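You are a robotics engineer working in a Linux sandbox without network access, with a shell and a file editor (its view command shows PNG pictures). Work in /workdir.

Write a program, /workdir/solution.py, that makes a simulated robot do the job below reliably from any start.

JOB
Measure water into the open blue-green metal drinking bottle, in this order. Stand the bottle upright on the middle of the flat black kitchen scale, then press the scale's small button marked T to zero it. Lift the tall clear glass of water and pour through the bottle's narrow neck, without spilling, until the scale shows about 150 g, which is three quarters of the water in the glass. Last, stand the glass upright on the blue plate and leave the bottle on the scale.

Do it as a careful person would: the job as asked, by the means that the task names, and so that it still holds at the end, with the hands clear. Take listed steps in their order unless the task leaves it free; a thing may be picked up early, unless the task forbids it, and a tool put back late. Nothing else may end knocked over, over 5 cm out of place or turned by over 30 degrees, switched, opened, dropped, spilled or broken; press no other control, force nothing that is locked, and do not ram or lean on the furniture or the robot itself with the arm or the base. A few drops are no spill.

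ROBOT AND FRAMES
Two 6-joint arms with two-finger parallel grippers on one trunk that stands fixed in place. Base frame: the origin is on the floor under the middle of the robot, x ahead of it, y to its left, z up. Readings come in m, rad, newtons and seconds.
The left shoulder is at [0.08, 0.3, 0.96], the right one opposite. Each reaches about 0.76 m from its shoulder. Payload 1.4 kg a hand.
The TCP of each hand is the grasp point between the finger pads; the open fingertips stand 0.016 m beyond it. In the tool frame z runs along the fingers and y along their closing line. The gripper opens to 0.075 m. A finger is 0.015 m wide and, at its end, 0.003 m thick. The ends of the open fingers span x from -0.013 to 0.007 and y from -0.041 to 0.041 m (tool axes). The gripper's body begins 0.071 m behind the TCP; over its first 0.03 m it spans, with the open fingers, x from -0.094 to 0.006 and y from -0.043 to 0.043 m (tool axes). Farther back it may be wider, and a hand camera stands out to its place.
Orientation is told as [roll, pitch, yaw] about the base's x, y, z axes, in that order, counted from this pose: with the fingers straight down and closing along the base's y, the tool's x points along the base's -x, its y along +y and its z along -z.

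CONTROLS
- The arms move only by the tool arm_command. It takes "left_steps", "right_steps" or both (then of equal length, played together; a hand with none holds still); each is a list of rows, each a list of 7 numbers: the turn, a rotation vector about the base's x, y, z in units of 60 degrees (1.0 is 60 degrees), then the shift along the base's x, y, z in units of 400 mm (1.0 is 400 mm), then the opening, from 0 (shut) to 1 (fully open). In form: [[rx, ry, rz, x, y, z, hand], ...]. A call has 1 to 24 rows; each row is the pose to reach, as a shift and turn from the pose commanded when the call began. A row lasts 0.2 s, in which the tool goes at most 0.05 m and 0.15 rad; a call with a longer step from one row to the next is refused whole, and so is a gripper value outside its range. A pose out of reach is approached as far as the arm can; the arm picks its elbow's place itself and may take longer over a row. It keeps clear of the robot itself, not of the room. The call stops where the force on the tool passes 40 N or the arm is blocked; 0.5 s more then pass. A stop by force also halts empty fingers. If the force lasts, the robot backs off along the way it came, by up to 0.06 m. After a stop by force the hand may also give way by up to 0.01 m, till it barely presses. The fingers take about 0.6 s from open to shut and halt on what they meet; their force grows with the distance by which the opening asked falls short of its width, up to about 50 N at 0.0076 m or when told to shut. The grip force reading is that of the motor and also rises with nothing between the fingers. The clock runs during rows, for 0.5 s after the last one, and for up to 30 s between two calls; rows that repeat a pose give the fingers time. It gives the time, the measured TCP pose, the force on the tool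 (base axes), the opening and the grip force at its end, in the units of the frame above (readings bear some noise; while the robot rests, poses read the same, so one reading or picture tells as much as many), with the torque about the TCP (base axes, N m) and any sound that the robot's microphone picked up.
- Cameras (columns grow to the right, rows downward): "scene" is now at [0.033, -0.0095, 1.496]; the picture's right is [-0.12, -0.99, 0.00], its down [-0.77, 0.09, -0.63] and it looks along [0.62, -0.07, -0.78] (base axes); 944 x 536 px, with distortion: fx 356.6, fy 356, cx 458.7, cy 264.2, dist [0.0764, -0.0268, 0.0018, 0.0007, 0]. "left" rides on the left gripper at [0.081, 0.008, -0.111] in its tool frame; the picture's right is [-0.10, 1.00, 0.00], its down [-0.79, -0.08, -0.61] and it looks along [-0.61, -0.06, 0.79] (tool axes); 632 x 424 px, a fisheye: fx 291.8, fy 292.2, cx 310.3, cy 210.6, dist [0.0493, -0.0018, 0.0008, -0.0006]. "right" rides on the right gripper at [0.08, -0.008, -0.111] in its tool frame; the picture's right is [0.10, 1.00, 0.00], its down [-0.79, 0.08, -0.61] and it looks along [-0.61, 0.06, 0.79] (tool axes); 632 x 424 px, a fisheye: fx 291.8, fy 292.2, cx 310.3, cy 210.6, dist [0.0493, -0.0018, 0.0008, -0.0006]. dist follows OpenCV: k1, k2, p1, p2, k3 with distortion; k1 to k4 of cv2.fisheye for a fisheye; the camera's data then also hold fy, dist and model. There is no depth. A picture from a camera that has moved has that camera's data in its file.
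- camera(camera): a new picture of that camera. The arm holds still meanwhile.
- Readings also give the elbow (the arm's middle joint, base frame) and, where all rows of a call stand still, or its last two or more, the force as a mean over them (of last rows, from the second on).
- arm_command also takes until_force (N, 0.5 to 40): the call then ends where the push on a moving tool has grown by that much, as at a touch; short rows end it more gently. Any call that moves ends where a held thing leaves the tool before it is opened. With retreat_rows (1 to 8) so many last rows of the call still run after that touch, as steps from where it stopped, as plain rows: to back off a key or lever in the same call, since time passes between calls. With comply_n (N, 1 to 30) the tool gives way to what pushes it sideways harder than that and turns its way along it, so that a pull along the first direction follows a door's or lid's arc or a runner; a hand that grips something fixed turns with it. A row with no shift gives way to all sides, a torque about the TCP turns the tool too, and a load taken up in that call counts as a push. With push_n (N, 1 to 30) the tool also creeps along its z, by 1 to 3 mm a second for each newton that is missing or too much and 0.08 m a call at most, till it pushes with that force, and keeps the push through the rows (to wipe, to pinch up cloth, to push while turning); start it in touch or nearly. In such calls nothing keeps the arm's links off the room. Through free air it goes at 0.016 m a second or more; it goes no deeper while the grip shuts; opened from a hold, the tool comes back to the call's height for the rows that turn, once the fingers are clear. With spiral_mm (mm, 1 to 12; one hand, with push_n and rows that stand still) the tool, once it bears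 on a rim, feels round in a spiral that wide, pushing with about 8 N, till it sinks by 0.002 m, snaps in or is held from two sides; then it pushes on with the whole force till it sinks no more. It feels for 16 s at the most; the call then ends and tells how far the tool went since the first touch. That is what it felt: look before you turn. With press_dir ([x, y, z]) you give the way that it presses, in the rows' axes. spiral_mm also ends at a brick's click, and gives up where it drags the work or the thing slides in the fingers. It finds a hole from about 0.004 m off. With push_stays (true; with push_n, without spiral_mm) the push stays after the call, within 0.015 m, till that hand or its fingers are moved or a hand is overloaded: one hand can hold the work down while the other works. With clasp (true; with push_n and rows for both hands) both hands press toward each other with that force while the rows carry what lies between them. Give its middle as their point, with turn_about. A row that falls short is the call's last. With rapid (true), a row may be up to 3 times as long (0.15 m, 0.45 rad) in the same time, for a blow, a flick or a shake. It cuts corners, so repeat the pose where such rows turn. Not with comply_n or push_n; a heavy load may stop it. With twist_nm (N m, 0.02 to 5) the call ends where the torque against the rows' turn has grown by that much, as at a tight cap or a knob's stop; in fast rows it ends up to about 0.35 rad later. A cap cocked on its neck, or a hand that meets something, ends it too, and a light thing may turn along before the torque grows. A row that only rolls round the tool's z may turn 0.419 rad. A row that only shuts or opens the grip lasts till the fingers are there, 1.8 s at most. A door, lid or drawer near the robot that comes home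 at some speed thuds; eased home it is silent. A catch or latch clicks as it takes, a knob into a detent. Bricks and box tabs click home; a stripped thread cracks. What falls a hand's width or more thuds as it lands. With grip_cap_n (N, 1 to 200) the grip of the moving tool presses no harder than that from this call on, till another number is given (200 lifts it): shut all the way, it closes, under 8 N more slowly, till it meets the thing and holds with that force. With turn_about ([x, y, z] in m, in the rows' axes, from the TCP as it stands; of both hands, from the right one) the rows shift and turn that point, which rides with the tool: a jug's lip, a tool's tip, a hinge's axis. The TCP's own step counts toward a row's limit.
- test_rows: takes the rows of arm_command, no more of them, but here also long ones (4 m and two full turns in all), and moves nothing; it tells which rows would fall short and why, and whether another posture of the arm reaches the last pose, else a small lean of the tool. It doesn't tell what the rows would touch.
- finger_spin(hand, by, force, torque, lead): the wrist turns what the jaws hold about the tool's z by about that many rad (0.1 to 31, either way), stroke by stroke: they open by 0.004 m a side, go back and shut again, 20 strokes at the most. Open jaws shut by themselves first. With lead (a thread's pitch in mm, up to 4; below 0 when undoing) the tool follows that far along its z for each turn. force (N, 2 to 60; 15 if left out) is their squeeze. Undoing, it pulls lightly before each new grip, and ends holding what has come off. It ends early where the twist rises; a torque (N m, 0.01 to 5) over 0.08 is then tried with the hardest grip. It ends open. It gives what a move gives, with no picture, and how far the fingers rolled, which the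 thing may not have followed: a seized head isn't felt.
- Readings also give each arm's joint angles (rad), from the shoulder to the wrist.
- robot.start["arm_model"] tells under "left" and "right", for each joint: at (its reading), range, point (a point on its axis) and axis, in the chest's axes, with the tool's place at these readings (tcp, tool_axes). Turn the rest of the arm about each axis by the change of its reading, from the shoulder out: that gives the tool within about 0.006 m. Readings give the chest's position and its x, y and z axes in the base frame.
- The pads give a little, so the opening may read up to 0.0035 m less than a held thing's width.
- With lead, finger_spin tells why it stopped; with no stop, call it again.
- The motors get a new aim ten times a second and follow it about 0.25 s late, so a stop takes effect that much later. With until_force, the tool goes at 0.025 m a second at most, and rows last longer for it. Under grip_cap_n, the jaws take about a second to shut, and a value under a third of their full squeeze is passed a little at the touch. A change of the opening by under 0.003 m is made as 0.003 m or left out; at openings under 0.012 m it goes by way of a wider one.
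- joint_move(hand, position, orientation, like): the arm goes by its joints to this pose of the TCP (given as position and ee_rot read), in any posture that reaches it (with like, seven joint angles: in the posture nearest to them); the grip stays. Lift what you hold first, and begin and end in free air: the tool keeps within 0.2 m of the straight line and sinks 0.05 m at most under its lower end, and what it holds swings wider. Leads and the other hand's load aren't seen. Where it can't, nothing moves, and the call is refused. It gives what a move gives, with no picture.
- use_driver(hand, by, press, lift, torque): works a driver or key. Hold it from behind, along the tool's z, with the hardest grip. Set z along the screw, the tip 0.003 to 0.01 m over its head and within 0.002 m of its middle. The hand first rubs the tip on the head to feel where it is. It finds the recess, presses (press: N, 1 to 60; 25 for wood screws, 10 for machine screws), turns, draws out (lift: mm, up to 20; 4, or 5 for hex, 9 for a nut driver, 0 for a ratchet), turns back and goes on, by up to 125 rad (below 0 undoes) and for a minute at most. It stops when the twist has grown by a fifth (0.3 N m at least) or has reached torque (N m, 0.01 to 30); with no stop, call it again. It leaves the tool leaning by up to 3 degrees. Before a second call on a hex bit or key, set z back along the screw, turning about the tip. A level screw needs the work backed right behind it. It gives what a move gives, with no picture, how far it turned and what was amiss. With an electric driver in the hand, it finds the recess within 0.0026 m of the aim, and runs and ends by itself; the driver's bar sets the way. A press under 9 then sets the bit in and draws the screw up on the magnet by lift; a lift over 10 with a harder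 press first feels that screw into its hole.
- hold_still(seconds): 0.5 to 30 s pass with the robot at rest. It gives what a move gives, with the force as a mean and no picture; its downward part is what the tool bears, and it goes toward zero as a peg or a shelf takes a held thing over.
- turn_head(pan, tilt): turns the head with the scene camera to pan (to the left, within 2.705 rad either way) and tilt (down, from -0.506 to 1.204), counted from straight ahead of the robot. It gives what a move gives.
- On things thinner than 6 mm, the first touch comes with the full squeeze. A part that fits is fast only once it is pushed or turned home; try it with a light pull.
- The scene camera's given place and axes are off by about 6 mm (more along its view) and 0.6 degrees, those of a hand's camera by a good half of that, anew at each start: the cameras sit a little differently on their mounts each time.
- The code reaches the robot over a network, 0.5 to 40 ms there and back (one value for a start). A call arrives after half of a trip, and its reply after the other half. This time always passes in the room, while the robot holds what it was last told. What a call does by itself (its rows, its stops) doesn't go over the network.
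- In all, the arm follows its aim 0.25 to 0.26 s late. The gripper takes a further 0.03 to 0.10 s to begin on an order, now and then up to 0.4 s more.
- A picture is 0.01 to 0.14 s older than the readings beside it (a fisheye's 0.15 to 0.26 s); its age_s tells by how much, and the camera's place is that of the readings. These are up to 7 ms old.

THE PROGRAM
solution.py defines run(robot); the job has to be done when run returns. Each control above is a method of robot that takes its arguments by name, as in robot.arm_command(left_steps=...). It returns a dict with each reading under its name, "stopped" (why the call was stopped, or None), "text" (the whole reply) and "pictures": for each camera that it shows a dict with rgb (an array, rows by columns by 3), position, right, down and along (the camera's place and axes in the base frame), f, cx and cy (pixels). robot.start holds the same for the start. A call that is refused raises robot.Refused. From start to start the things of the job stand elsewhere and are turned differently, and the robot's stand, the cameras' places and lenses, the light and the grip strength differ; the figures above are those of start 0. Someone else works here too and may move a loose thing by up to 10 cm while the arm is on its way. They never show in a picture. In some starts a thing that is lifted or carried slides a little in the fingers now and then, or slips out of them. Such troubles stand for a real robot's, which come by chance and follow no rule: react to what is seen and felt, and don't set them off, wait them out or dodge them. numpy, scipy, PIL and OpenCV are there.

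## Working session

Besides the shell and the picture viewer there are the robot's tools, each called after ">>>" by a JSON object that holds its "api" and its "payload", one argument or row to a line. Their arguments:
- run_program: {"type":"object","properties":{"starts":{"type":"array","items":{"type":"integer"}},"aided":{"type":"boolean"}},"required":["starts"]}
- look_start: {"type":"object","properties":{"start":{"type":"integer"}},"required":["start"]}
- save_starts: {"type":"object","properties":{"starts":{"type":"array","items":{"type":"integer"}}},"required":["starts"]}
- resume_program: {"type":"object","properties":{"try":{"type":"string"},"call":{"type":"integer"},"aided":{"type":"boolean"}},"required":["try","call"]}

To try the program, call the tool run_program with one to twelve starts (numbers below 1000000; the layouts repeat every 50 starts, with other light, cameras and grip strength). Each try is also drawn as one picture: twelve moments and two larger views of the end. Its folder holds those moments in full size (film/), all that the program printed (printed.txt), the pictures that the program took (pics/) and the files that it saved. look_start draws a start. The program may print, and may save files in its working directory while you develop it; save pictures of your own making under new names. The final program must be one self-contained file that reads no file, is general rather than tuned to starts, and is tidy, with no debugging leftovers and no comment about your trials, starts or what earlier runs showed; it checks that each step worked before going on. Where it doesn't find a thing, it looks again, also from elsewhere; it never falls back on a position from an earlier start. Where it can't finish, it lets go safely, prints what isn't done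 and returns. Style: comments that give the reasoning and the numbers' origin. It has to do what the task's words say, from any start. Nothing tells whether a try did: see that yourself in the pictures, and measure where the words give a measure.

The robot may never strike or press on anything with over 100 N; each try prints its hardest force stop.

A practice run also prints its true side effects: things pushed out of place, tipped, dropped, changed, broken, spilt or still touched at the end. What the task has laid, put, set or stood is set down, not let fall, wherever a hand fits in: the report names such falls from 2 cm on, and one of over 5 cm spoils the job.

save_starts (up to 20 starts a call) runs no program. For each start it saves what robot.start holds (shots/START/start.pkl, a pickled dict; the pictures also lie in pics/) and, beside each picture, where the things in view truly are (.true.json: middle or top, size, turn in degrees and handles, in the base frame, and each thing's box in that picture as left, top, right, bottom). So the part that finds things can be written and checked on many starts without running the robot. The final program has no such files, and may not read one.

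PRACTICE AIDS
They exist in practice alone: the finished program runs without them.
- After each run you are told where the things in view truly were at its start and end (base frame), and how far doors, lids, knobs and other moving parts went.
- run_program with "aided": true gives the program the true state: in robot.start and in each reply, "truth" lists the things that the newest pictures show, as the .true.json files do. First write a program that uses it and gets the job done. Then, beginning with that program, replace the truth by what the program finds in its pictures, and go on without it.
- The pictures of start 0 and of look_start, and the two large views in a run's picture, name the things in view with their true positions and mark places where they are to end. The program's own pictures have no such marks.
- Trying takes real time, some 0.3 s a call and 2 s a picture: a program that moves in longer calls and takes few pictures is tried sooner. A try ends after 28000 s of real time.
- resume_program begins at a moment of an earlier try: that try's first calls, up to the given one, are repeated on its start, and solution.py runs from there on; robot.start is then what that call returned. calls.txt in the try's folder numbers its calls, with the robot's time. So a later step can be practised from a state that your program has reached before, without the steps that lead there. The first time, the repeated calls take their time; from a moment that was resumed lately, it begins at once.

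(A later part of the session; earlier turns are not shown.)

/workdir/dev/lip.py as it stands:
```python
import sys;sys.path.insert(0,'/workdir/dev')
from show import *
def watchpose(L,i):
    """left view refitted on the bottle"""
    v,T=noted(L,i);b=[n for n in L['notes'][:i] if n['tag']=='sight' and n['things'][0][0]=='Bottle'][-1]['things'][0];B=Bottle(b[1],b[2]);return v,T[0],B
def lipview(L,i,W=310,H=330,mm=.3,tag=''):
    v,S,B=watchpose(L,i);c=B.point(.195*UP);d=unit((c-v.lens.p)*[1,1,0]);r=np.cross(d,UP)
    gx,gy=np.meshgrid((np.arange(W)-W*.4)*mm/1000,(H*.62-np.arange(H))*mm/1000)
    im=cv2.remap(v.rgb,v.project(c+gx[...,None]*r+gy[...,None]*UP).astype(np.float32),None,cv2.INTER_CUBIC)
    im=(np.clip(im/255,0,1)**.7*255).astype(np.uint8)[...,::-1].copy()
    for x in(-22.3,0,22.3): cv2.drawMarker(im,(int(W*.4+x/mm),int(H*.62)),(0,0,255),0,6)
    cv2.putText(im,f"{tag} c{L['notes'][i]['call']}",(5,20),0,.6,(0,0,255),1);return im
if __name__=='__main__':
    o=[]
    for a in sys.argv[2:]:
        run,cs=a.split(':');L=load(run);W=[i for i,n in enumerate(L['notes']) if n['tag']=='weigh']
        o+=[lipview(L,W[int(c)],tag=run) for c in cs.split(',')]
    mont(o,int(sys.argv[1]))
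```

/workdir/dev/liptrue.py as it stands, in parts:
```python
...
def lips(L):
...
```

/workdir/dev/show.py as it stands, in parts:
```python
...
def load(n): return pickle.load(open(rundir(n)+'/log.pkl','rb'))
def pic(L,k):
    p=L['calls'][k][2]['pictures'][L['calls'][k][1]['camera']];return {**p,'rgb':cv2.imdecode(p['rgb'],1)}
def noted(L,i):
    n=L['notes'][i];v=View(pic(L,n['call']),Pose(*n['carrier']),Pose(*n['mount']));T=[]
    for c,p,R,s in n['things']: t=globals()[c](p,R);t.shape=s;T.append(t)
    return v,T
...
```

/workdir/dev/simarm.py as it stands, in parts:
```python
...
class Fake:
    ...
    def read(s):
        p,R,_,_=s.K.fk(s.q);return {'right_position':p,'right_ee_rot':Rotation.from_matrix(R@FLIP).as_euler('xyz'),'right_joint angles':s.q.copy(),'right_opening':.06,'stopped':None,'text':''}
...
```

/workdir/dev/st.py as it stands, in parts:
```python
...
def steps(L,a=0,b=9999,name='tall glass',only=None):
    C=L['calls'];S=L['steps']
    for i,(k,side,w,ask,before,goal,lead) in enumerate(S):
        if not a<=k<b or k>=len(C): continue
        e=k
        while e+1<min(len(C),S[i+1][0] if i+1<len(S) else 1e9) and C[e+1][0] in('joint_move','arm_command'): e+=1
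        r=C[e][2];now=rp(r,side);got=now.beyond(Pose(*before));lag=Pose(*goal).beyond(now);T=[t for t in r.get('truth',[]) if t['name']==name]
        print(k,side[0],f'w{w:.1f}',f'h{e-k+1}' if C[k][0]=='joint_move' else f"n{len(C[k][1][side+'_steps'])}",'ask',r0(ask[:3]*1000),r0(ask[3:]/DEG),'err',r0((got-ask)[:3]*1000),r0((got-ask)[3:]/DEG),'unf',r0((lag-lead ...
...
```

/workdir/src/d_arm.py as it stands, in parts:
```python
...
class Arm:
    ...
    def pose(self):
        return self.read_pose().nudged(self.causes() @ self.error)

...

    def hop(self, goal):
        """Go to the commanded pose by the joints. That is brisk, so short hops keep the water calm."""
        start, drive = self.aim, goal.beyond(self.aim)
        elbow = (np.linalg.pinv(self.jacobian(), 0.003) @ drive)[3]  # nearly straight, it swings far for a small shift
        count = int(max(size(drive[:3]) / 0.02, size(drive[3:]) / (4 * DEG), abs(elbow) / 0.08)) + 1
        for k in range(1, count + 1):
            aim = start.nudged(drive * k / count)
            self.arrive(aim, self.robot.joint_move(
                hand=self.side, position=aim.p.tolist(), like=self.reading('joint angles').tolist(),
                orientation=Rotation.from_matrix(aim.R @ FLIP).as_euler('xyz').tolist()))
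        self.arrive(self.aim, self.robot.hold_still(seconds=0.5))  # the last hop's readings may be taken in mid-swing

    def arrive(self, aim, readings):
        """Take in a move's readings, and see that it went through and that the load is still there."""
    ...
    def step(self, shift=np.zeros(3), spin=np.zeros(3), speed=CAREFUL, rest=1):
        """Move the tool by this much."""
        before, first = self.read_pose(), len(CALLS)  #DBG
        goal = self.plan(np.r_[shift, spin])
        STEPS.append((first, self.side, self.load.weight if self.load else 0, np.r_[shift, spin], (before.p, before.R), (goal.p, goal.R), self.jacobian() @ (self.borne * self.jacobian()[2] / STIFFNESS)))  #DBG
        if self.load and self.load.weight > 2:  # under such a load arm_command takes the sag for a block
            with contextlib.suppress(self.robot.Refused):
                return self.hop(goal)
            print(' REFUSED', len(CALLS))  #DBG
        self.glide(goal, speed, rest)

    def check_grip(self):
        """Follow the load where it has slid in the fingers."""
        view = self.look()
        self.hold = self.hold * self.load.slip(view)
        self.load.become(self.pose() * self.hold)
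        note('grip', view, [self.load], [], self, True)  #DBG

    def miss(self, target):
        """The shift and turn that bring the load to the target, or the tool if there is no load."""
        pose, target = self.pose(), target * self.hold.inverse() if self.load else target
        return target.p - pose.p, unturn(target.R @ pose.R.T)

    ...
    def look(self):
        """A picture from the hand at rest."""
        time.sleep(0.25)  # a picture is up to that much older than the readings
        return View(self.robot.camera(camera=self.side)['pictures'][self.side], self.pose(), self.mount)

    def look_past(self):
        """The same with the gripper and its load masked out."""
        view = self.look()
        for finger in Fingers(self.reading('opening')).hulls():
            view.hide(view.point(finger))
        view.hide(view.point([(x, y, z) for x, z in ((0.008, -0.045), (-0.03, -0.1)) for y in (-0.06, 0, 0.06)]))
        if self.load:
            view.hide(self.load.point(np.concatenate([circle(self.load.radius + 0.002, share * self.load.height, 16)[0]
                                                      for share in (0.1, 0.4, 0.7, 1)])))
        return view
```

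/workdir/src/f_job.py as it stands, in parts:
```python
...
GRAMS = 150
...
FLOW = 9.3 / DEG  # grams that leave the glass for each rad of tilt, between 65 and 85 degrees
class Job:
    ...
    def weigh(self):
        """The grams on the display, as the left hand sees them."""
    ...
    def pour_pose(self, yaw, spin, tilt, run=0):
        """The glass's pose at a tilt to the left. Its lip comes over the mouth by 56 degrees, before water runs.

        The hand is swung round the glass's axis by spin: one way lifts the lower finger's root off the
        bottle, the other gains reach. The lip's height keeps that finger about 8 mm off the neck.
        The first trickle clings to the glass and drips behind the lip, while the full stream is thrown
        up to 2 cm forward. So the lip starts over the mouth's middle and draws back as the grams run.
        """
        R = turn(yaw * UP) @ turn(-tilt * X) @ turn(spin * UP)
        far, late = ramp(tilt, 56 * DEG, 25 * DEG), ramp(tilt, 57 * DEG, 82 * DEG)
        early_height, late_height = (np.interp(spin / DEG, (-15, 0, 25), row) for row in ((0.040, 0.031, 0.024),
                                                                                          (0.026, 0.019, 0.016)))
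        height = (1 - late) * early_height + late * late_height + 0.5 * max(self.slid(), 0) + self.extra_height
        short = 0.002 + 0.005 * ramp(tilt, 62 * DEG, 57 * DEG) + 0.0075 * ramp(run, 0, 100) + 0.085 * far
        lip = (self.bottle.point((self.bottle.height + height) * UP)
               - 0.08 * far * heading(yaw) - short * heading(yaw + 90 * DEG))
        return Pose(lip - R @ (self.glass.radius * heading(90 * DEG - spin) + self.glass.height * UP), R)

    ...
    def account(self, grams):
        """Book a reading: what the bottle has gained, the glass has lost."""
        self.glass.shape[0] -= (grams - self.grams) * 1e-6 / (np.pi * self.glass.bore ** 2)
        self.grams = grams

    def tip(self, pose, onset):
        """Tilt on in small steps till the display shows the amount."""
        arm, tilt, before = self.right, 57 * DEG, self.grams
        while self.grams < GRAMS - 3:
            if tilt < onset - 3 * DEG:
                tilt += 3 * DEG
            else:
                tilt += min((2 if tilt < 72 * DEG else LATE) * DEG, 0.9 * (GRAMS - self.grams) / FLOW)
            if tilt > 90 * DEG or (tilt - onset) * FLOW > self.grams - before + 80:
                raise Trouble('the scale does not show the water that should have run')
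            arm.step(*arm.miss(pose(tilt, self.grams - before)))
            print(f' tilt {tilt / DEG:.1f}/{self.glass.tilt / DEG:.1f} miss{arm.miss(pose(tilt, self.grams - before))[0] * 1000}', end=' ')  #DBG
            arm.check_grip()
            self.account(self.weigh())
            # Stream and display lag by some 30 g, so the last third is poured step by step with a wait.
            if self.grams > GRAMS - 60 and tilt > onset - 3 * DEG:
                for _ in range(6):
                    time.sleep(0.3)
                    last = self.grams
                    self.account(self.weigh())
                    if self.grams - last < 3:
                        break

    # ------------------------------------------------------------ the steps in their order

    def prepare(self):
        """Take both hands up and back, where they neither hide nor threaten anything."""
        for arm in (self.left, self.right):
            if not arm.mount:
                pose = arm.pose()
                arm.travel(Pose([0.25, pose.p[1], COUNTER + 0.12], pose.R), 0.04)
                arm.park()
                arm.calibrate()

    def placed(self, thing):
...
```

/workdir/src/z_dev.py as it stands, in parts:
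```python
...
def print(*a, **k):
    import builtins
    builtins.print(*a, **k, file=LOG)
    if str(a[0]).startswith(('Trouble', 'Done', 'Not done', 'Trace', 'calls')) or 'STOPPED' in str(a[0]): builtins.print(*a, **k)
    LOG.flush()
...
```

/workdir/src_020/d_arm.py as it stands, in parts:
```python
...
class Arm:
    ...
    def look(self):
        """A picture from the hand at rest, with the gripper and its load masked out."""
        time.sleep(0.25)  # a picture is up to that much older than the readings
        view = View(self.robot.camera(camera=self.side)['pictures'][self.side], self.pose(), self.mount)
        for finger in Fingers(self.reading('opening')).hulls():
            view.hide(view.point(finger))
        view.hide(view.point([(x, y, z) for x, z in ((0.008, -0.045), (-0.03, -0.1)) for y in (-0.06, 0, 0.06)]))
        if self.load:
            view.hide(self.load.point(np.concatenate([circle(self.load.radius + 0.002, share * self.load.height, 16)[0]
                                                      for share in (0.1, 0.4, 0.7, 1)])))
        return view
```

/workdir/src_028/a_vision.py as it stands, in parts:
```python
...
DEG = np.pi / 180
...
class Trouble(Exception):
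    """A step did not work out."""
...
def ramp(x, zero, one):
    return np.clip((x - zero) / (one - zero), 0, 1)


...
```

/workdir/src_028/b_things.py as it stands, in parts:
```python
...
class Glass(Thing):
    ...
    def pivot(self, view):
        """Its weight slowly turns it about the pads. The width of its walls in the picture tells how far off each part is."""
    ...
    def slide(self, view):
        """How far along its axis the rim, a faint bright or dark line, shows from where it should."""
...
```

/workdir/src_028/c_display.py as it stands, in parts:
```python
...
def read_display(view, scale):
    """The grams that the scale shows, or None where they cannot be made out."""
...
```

View /workdir/pics/m1.png

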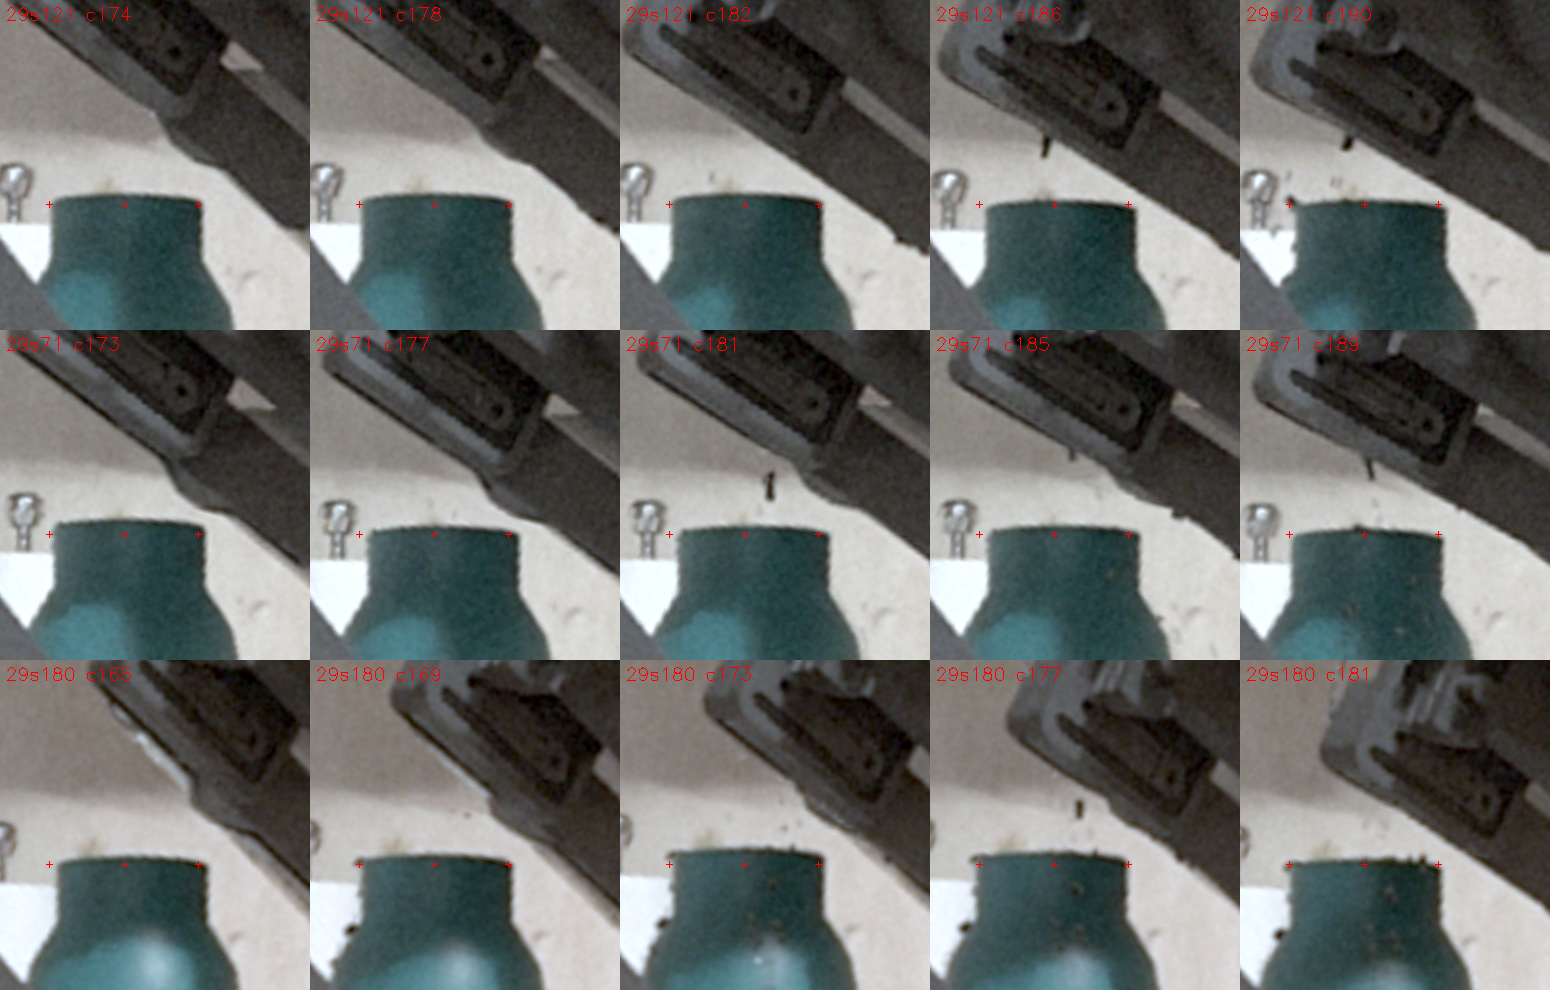

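View /workdir/pics/m.png

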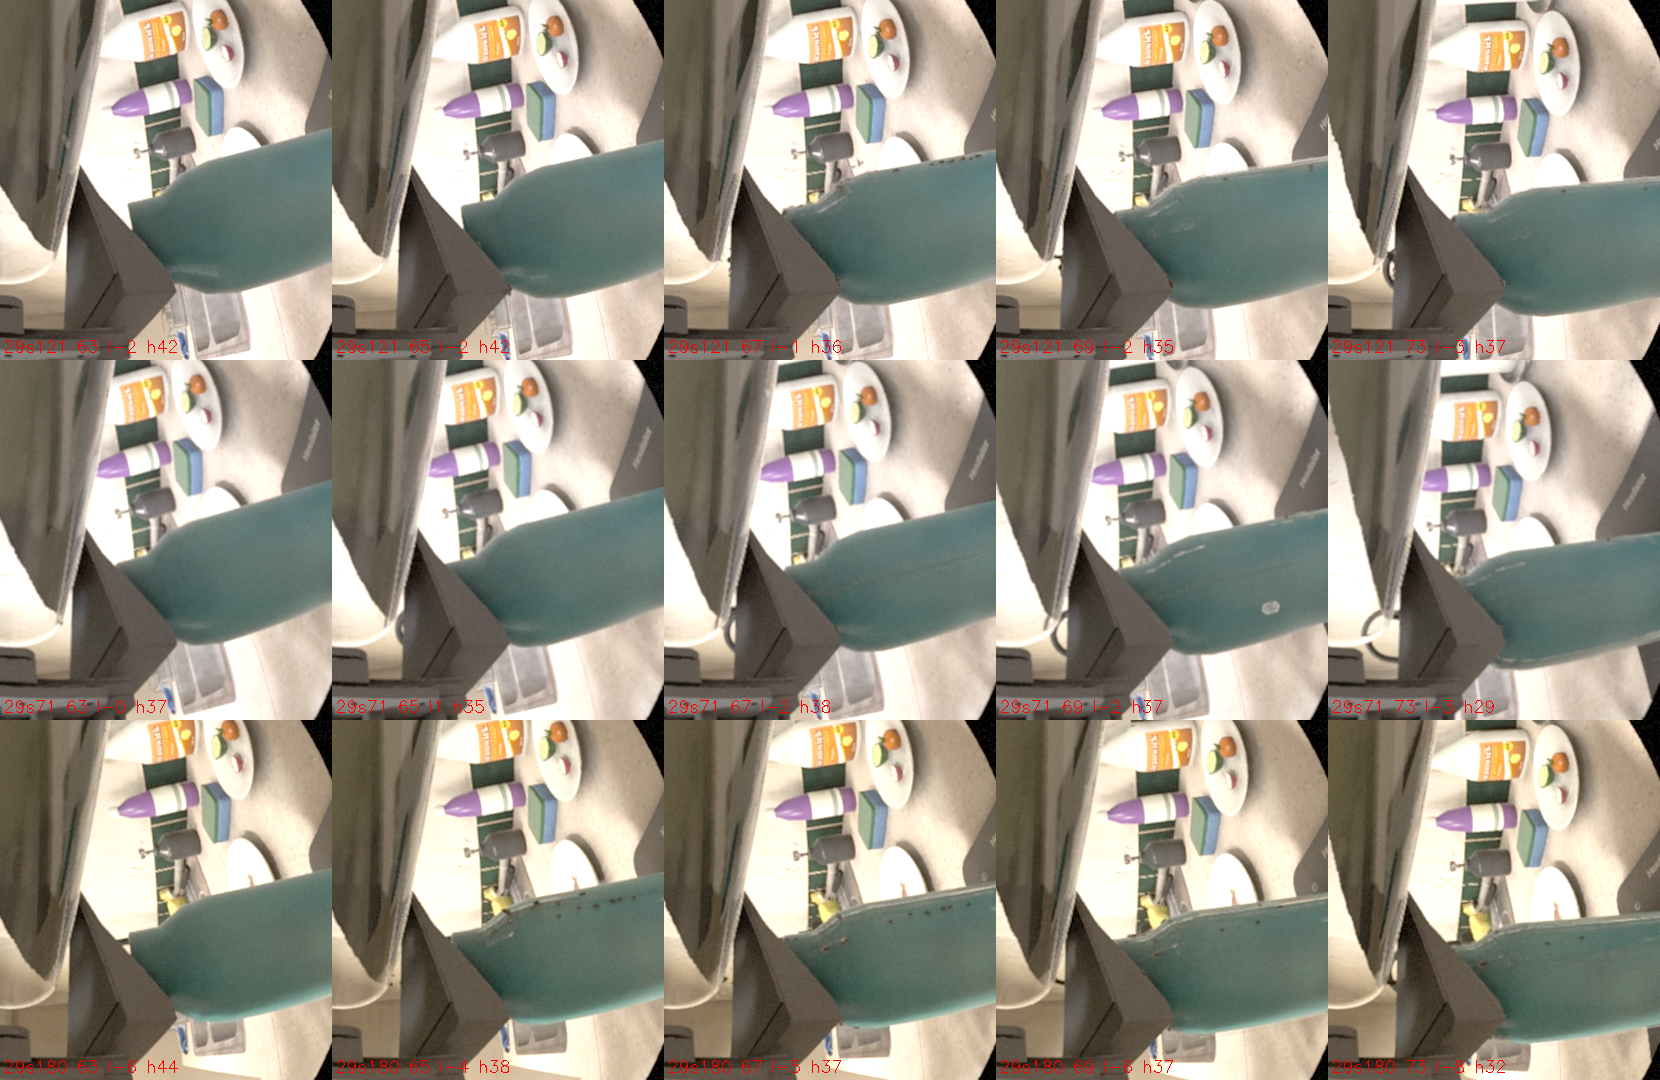

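```bash
cd /workdir && python3 dev/stream.py 29s51 29s53 29s101 29s103 29s130 29s57 29s87 29s71 29s180 29s121; grep weigh runs/029_start101/notes.txt | awk '{printf "%s%s ", $2,$4}'; echo; python3 dev/lip.py 5 29s101:4,5,6,7,8,9,10,11,12,13,14,15,16,17,18
```

```text
29s51  a0.77 l0.64 h17 75:-3(0)w2 75:-1(2)w3 77:-2(2)w2 80:-2(3)w2
29s53   
29s101 a0.78 l0.63 h24 67:2(4)w2 69:1(3)w2 71:3(7)w2 75:4(7)w1
29s103 a0.77 l0.64 h24 69:8(13)w2 73:2(8)w2 76:-2(1)w2 76:5(12)w2 79:-4(1)w2
29s130 a0.75 l0.66 h35 67:-4(1)w2 71:-7(-2)w2 73:-2(6)w2
29s57  a0.68 l0.74 h28 73:-6(3)w2
29s87  a0.68 l0.73 h29 77:0(6)w2 81:-3(5)w1
29s71  a0.67 l0.75 h25 77:7(11)w1 79:3(6)w3
29s180  
29s121  
c83[0.0] c176[0.0] c180[0.0] c184[10.0] c188[26.0] c192[46.0] c196[65.0] c200[82.0] c204[97.0] c205[97.0] c209[106.0] c210[109.0] c211[110.0] c215[117.0] c216[118.0] c220[129.0] c221[131.0] c225[137.0] c226[138.0] c230[147.0] c231[150.0] c232[150.0] c266[148.0] 
```

View /workdir/pics/m.png

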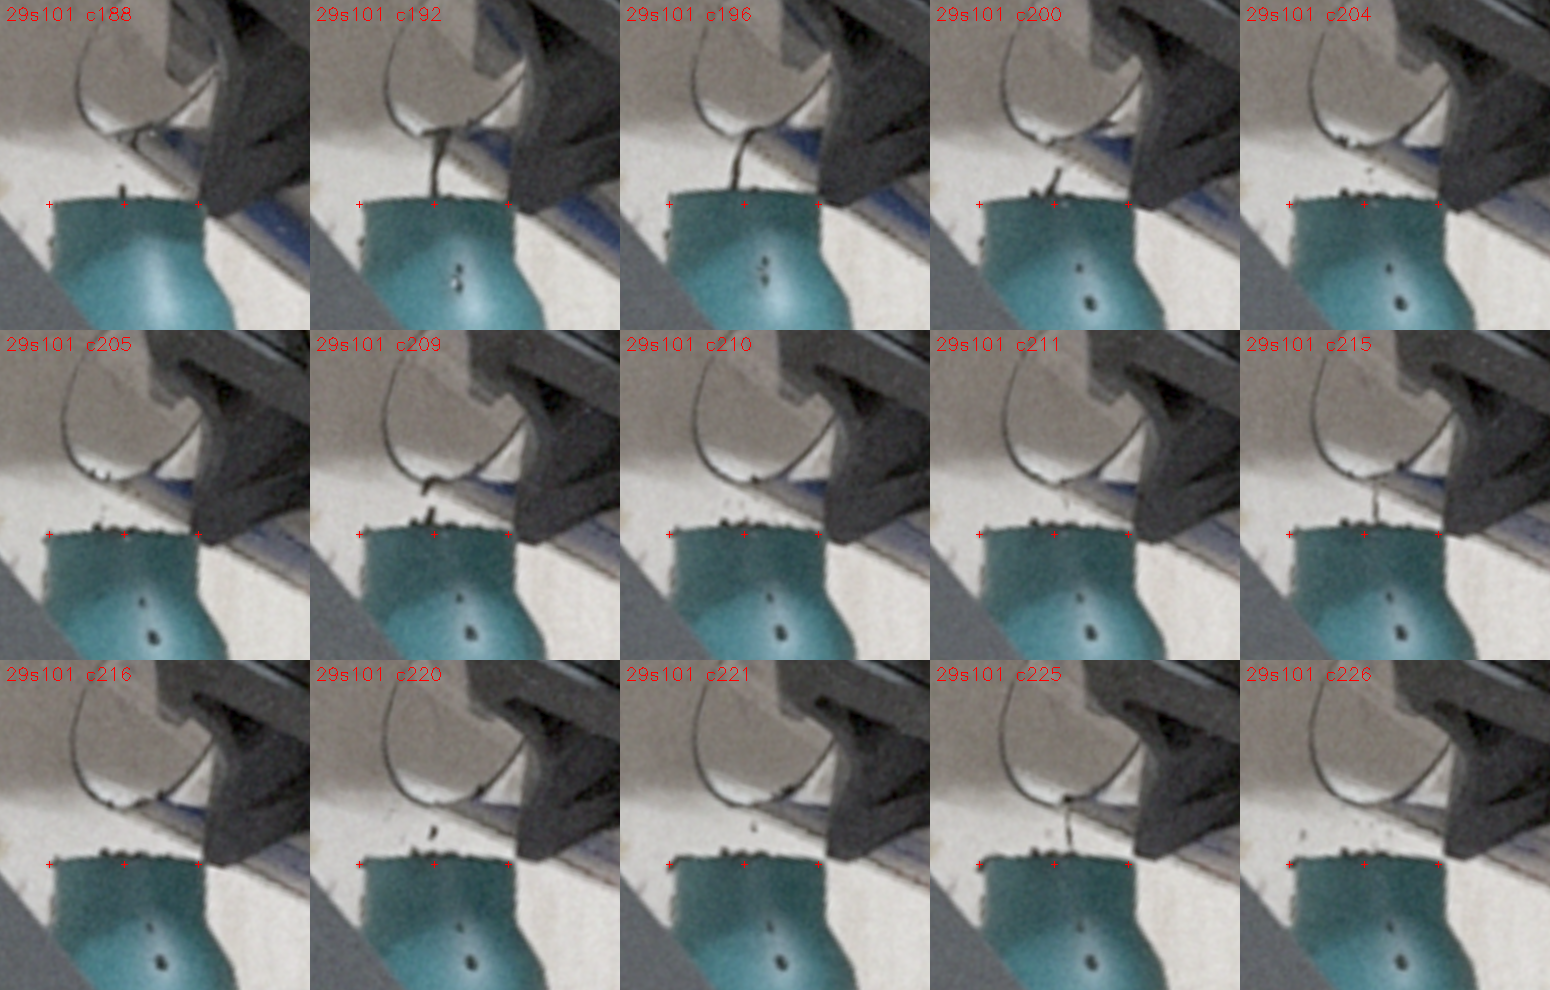

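```bash
cd /workdir && cat > /tmp/t3.py <<'E'
import sys;sys.path.insert(0,'/workdir/dev')
from show import *
L=load('29s101');N=L['notes']
i=[i for i,n in enumerate(N) if n['tag']=='weigh'][6]
p=pic(L,N[i]['call']);t=time.process_time();v,T=noted(L,i);print('view',time.process_time()-t)
t=time.process_time();print(read_display(v,T[0]),time.process_time()-t)
v,T=noted(L,i-1);t=time.process_time();T[0].pivot(v);print('pivot',time.process_time()-t);t=time.process_time();T[0].slide(v);print('slide',time.process_time()-t)
for r in('29s101','28s58'):
  C=load(r)['calls'];t=0;o=[]
  for k,c in enumerate(C):
    if 'clock' in c[2]:
        if 150<k<215: o.append(f"{c[0][0]}{c[2]['clock']-t:.2f}")
        t=c[2]['clock']
    elif 150<k<215: o.append('c')
  print(' '.join(o))
print(L['calls'][188][2]['text'],L['calls'][188][2]['taken'])
E
python3 /tmp/t3.py; cat src/c_display.py
```

```text
view 0.03423348999999998
65 0.15575640000000002
pivot 0.03675284999999995
slide 0.0060980299999999765
j0.70 h1.00 c c j1.40 j0.80 j0.70 j0.80 h1.00 c j1.10 j0.70 h1.00 c c j1.40 j0.80 j0.70 j0.80 h1.00 c c j1.40 h1.00 c c j1.50 h1.00 c c j1.40 h1.00 c c j1.50 h1.00 c c j1.50 h1.00 c c j1.60 h1.00 c c j1.40 h1.10 c c j1.50 h1.00 c c c j2.20 h1.00 c c c c j2.90 h1.00 c
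j0.70 c c j1.50 c c j1.50 c c j1.50 c c j1.60 c c j1.50 c c j1.50 c c j1.50 c c j1.50 c c j1.40 c c c c c c j4.50 c c c c j2.90 c c c c j3.00 j0.70 j0.80 j0.70 c j1.10 j0.80 j0.70 j0.80 j0.70 j0.70 j0.80 c j1.10 j0.70 j0.70 c j1.20 j0.70 j0.70
taken 
# ---------------------------------------------------------------- the scale's display

# The display's type: 10 columns to a digit, in cells of 1.2 x 1.45 mm.
TYPE = """\
    ++         +        ++        ++          ++    +++++++     ++     ++++  ++    ++++      ++++
  ######    ####+    +######+  +######+     +###   ########   ######+ +########  +######+  +######
 ##+  ##+  #####+   +##+  ### +##+  ###     ####   ##+       ###  +#+       ###  ##+  +##  ##+  ###
 ##   +##  +  ##+    +    +##       +##    ##+##   ##        ##            +##   ##   +## +##   +##   ########
 ##   +##     ##+         ##+      +##    ##  ##   ######+  +##+###+       ##    +##++##  +##   +##  ###  +###
+##   +##     ##+       +###     ####    ##   ##  +###+#### +#######+     ##+     #####+   ###++###  ##+   ###
+##   +##     ##+      ###+        +##+ +#+   ##        +## +##   +##    +##     ##+  ###   #######  ##    ###
+##   +##     ##      ###           +## #########+       ## +##   +##    ##+    ###   +##+      +## +##    ##+
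 ##   ##+     ##     ##+      ###   ### +++++###+ +##   ###  ##   ###   +##     ###   +##+ #+   ##+  ##+  +##+
 #######   ######## #########  #######+      +##  +#######   +######    ###     +#######+  #######   +#######+
  +###+   +######## +#######+   +###+        +#+    +###+     +###+     +#+       +####     +###+      +++ ##+
                                                                                                      +    ##+
                                                                                                     ########
                                                                                                       +##+"""


@functools.cache
def numeral(grams):
    """The ink of a reading, centred on 56 x 21 mm at two pixels to the mm."""
    ink = np.array([[' +#'.index(c) for c in row.ljust(111)] for row in TYPE.splitlines()], np.float32)
    digits = [ink[:, 10 * int(digit):][:, :10] for digit in str(grams)]
    line = np.hstack(digits + [0 * ink[:, :5], ink[:, 100:]])
    wide, high = np.array([2.4, 2.9]) * (0.928 if grams > 99 else 1)  # three digits are shrunk to fit
    place = np.array([[wide, 0, 56 - wide * (line.shape[1] - 1) / 2], [0, high, 21 - high * 6.5]])
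    return cv2.GaussianBlur(cv2.warpAffine(line, place, (113, 43)), (0, 0), 0.8)


class Display(Pose):
    def outline(self, eye):
        return [('light', polygon(CORNERS * [0.0125, 0.0304, 0], 0.002))]


def read_display(view, scale):
    """The grams that the scale shows, or None where they cannot be made out."""
    display = Display(scale.point(scale.display), scale.R)
    view.aim([display], 20)
    if fit([(view, display)], {display: [0.005] * 3 + [0.05] * 3}, (8, 5, 3, 2, 2))[0] < 0.6:
        return None
    x, y = np.mgrid[23:-24:-1, 58:-59:-1] * 0.0005
    grey = sample(view.rgb.mean(2), view.project(display.point(np.stack([x + 0.0004, y, 0 * x], -1))))
    ink = 1 - grey / cv2.GaussianBlur(cv2.dilate(grey, np.ones((11, 11))), (0, 0), 3)  # shadows divide out
    scores = [cv2.matchTemplate(ink, numeral(grams), cv2.TM_CCOEFF_NORMED).max() for grams in range(300)]
    read_display.dbg = np.sort(scores)[::-1][:2]  #DBG
    return int(np.argmax(scores)) if max(scores) > 0.8 else None
```

```bash
cd /workdir && sed -i "s/C\[e+1\]\[0\] in('joint_move','arm_command')/C[e+1][0] in('joint_move','arm_command','hold_still')/" dev/st.py && python3 - <<'E'
import sys;sys.path.insert(0,'/workdir/dev')
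from liptrue import *
for r in '28s80 27s30 27s37 29s130 29s180 29s57 29s107 29s87 29s137 29s71 29s121'.split():
    O=lips(load(r));top=np.argmax([x[1] for x in O])
    print(r,'57:',' '.join(f"{o[4][0]:.0f}/{o[4][2]:.0f}" for o in O[:top] if 53<o[1]<58.5),'| z',' '.join(f"{o[4][2]:.0f}" for o in O[:top+1] if 58.5<o[1]))
E
grep -h "tilt" runs/029_start121/notes.txt | cut -c1-42 | tr '\n' ';'; grep -c short runs/029_*/notes.txt | tr '\n' ' '
```

```text
28s80 57: -0/36 -5/34 -6/38 -8/39 -4/42 2/26 5/30 1/28 -4/62 -20/45 -3/39 -2/35 | z 40 39 31 34 34 37 29 29 25 27 30 32
27s30 57: -3/41 -2/35 -2/33 -2/34 -5/43 -4/37 | z 40 40 36 36 26 28 32 37 33 29 28 27
27s37 57: 2/39 1/31 2/36 0/41 2/39 3/35 | z 33 36 31 31 35 36 33 25 27 28 25 31
29s130 57: -5/44 -2/36 -2/35 -3/41 | z 44 35 36 35 39 36 33 28 33 29 27 27
29s180 57: -3/49 -1/41 | z 38 44 38 37 37 34 32 28 32 31 32 28 30 31 30
29s57 57: -0/35 1/34 | z 26 30 36 33 26 25 28 30 28 24 25 27
29s107 57: -4/36 | z 33 36 33 32 35 29 28 28 28 28 26 22 23 25 27
29s87 57: 3/38 5/37 3/39 | z 40 35 36 35 35 33 37 29 29 30 31 30
29s137 57: 1/33 1/37 | z 37 34 35 31 29 33 35 26 26 28 30 30 30 26 26
29s71 57: 1/41 1/40 | z 37 37 35 38 37 37 29 29 25 28 27 26
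29s121 57: 6/46 7/40 4/47 | z 43 42 42 36 35 35 37 33 34 34 30 33 32 30 30
 tilt 60.0/59.2 miss[-0.   1.5  0.3] 44 c1; tilt 63.0/62.7 miss[ 1.2 -0.2 -1.4] 46 c1; tilt 65.0/65.0 miss[ 0.7  0.6 -2.5] 48 c1; tilt 67.0/67.1 miss[-0.6 -0.3  2.2] 50 c1; tilt 69.0/69.1 miss[-0.6 -0.2  2.1] 52 c1; tilt 71.0/71.0 miss[-0.1 -0.5  1. ] 54 c1; tilt 73.0/72.9 miss[ 0.5 -0.2 -1.9] 56 c1; tilt 74.2/74.0 miss[-0.7  0.5  1.6] 58 c1; tilt 75.4/75.5 miss[0.  0.5 0.1] 60 c201 ; tilt 76.6/76.4 miss[-0.  -0.1 -0.4] 62 c2; tilt 77.8/77.8 miss[-0.1 -0.3  2.3] 65 c2; tilt 79.0/79.3 miss[ 0.1 -0.4 -0.7] 68 c2; tilt 80.2/80.2 miss[-0.2  0.2 -0.2] 73 c2; tilt 81.4/81.3 miss[0.  0.1 1.1] 76 c227 ; tilt 82.4/82.3 miss[-0.3  0.5  0.3] 79 c2;runs/029_start101/notes.txt:0 runs/029_start103/notes.txt:0 runs/029_start107/notes.txt:0 runs/029_start121/notes.txt:0 runs/029_start130/notes.txt:1 runs/029_start137/notes.txt:0 runs/029_start180/notes.txt:1 runs/029_start51/notes.txt:0 runs/029_start53/notes.txt:1 runs/029_start57/notes.txt:0 runs/029_start71/notes.txt:0 runs/029_start87/notes.txt:0 
```

```bash
cd /workdir && python3 - <<'E'
s=open('src/f_job.py').read()
old=s[s.index("    def tip(self, pose, onset):"):s.index("    # ------------------------------------------------------------ the steps in their order")]
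new='''    def tip(self, pose, onset):
        """Tilt on till the display shows the amount. Small steps without a pause keep the stream steady."""
        arm, tilt, before, coming = self.right, 57 * DEG, self.grams, 0
        while self.grams < GRAMS - 3:
            wanted = GRAMS - self.grams - coming
            if wanted < 3:
                self.drain()
                coming = 0
                continue
            if tilt < onset - 5 * DEG:
                tilt += 3 * DEG
            else:
                more = min(STEP * DEG, wanted / FLOW)
                tilt += more
                coming = more * FLOW + coming / 3  # a step's water shows a cycle later, and a third of it later still
            if tilt > 90 * DEG or (tilt - onset) * FLOW > self.grams - before + 80:
                raise Trouble('the scale does not show the water that should have run')
            shift, spin = arm.miss(pose(tilt, self.grams - before))
            shift[2] -= np.clip(shift[2], -0.0025, 0.0025)  # chasing the last of the height would jerk the arm
            arm.step(shift, spin, rest=0)
            print(f' tilt {tilt / DEG:.1f}/{self.glass.tilt / DEG:.1f} miss{arm.miss(pose(tilt, self.grams - before))[0] * 1000}', end=' ')  #DBG
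            arm.check_grip()
            self.account(self.weigh())

    def drain(self):
        """Wait till the display stands still or shows enough."""
        for _ in range(8):
            time.sleep(0.5)
            last = self.grams
            self.account(self.weigh())
            if self.grams - last < 2 or self.grams >= GRAMS - 1:
                return

'''
s=s.replace(old,new)
s=s.replace("short = 0.002 + 0.005 * ramp(tilt, 62 * DEG, 57 * DEG) + 0.0075 * ramp(run, 0, 100) + 0.085 * far","short = 0.001 + 0.006 * (ramp(tilt, 62 * DEG, 57 * DEG) + ramp(run, 0, 50)) + 0.085 * far")
open('src/f_job.py','w').write(s)
s=open('src/d_arm.py').read()
s=s.replace("    def hop(self, goal):","    def hop(self, goal, rest):")
s=s.replace("""        self.arrive(self.aim, self.robot.hold_still(seconds=0.5))  # the last hop's readings may be taken in mid-swing
""","""        if rest:  # after a longer hop the readings may be taken in mid-swing
            self.arrive(self.aim, self.robot.hold_still(seconds=0.5))
""")
s=s.replace("return self.hop(goal)","return self.hop(goal, rest)")
s=s.replace('''        """A picture from the hand at rest."""
        time.sleep(0.25)  # a picture is up to that much older than the readings
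''','')
s=s.replace('''        """The same with the gripper and its load masked out."""
''','''        """A picture from the hand at rest, with the gripper and its load masked out."""
        time.sleep(0.25)  # a picture is up to that much older than the readings
''')
open('src/d_arm.py','w').write(s)
s=open('src/z_dev.py').read()
s=s[:s.index("LATE =")]
s+="START = int(os.getcwd().split('_start')[-1]) if '_start' in os.getcwd() else 0\nSTEP = 0.75 if START in (230, 171, 187, 151) else 1.1 if START in (280, 221, 237, 201) else 1.5\n"
open('src/z_dev.py','w').write(s)
E
python3 build.py; sed -n '/def look(self)/,$p' src/d_arm.py; grep -n "look()" src/*.py
```

```text
1299 lines
    def look(self):
        return View(self.robot.camera(camera=self.side)['pictures'][self.side], self.pose(), self.mount)

    def look_past(self):
        """A picture from the hand at rest, with the gripper and its load masked out."""
        time.sleep(0.25)  # a picture is up to that much older than the readings
        view = self.look()
        for finger in Fingers(self.reading('opening')).hulls():
            view.hide(view.point(finger))
        view.hide(view.point([(x, y, z) for x, z in ((0.008, -0.045), (-0.03, -0.1)) for y in (-0.06, 0, 0.06)]))
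        if self.load:
            view.hide(self.load.point(np.concatenate([circle(self.load.radius + 0.002, share * self.load.height, 16)[0]
                                                      for share in (0.1, 0.4, 0.7, 1)])))
        return view
src/d_arm.py:166:        view = self.look()
src/d_arm.py:261:        view = self.look()
src/f_job.py:91:            view = self.left.look()
```

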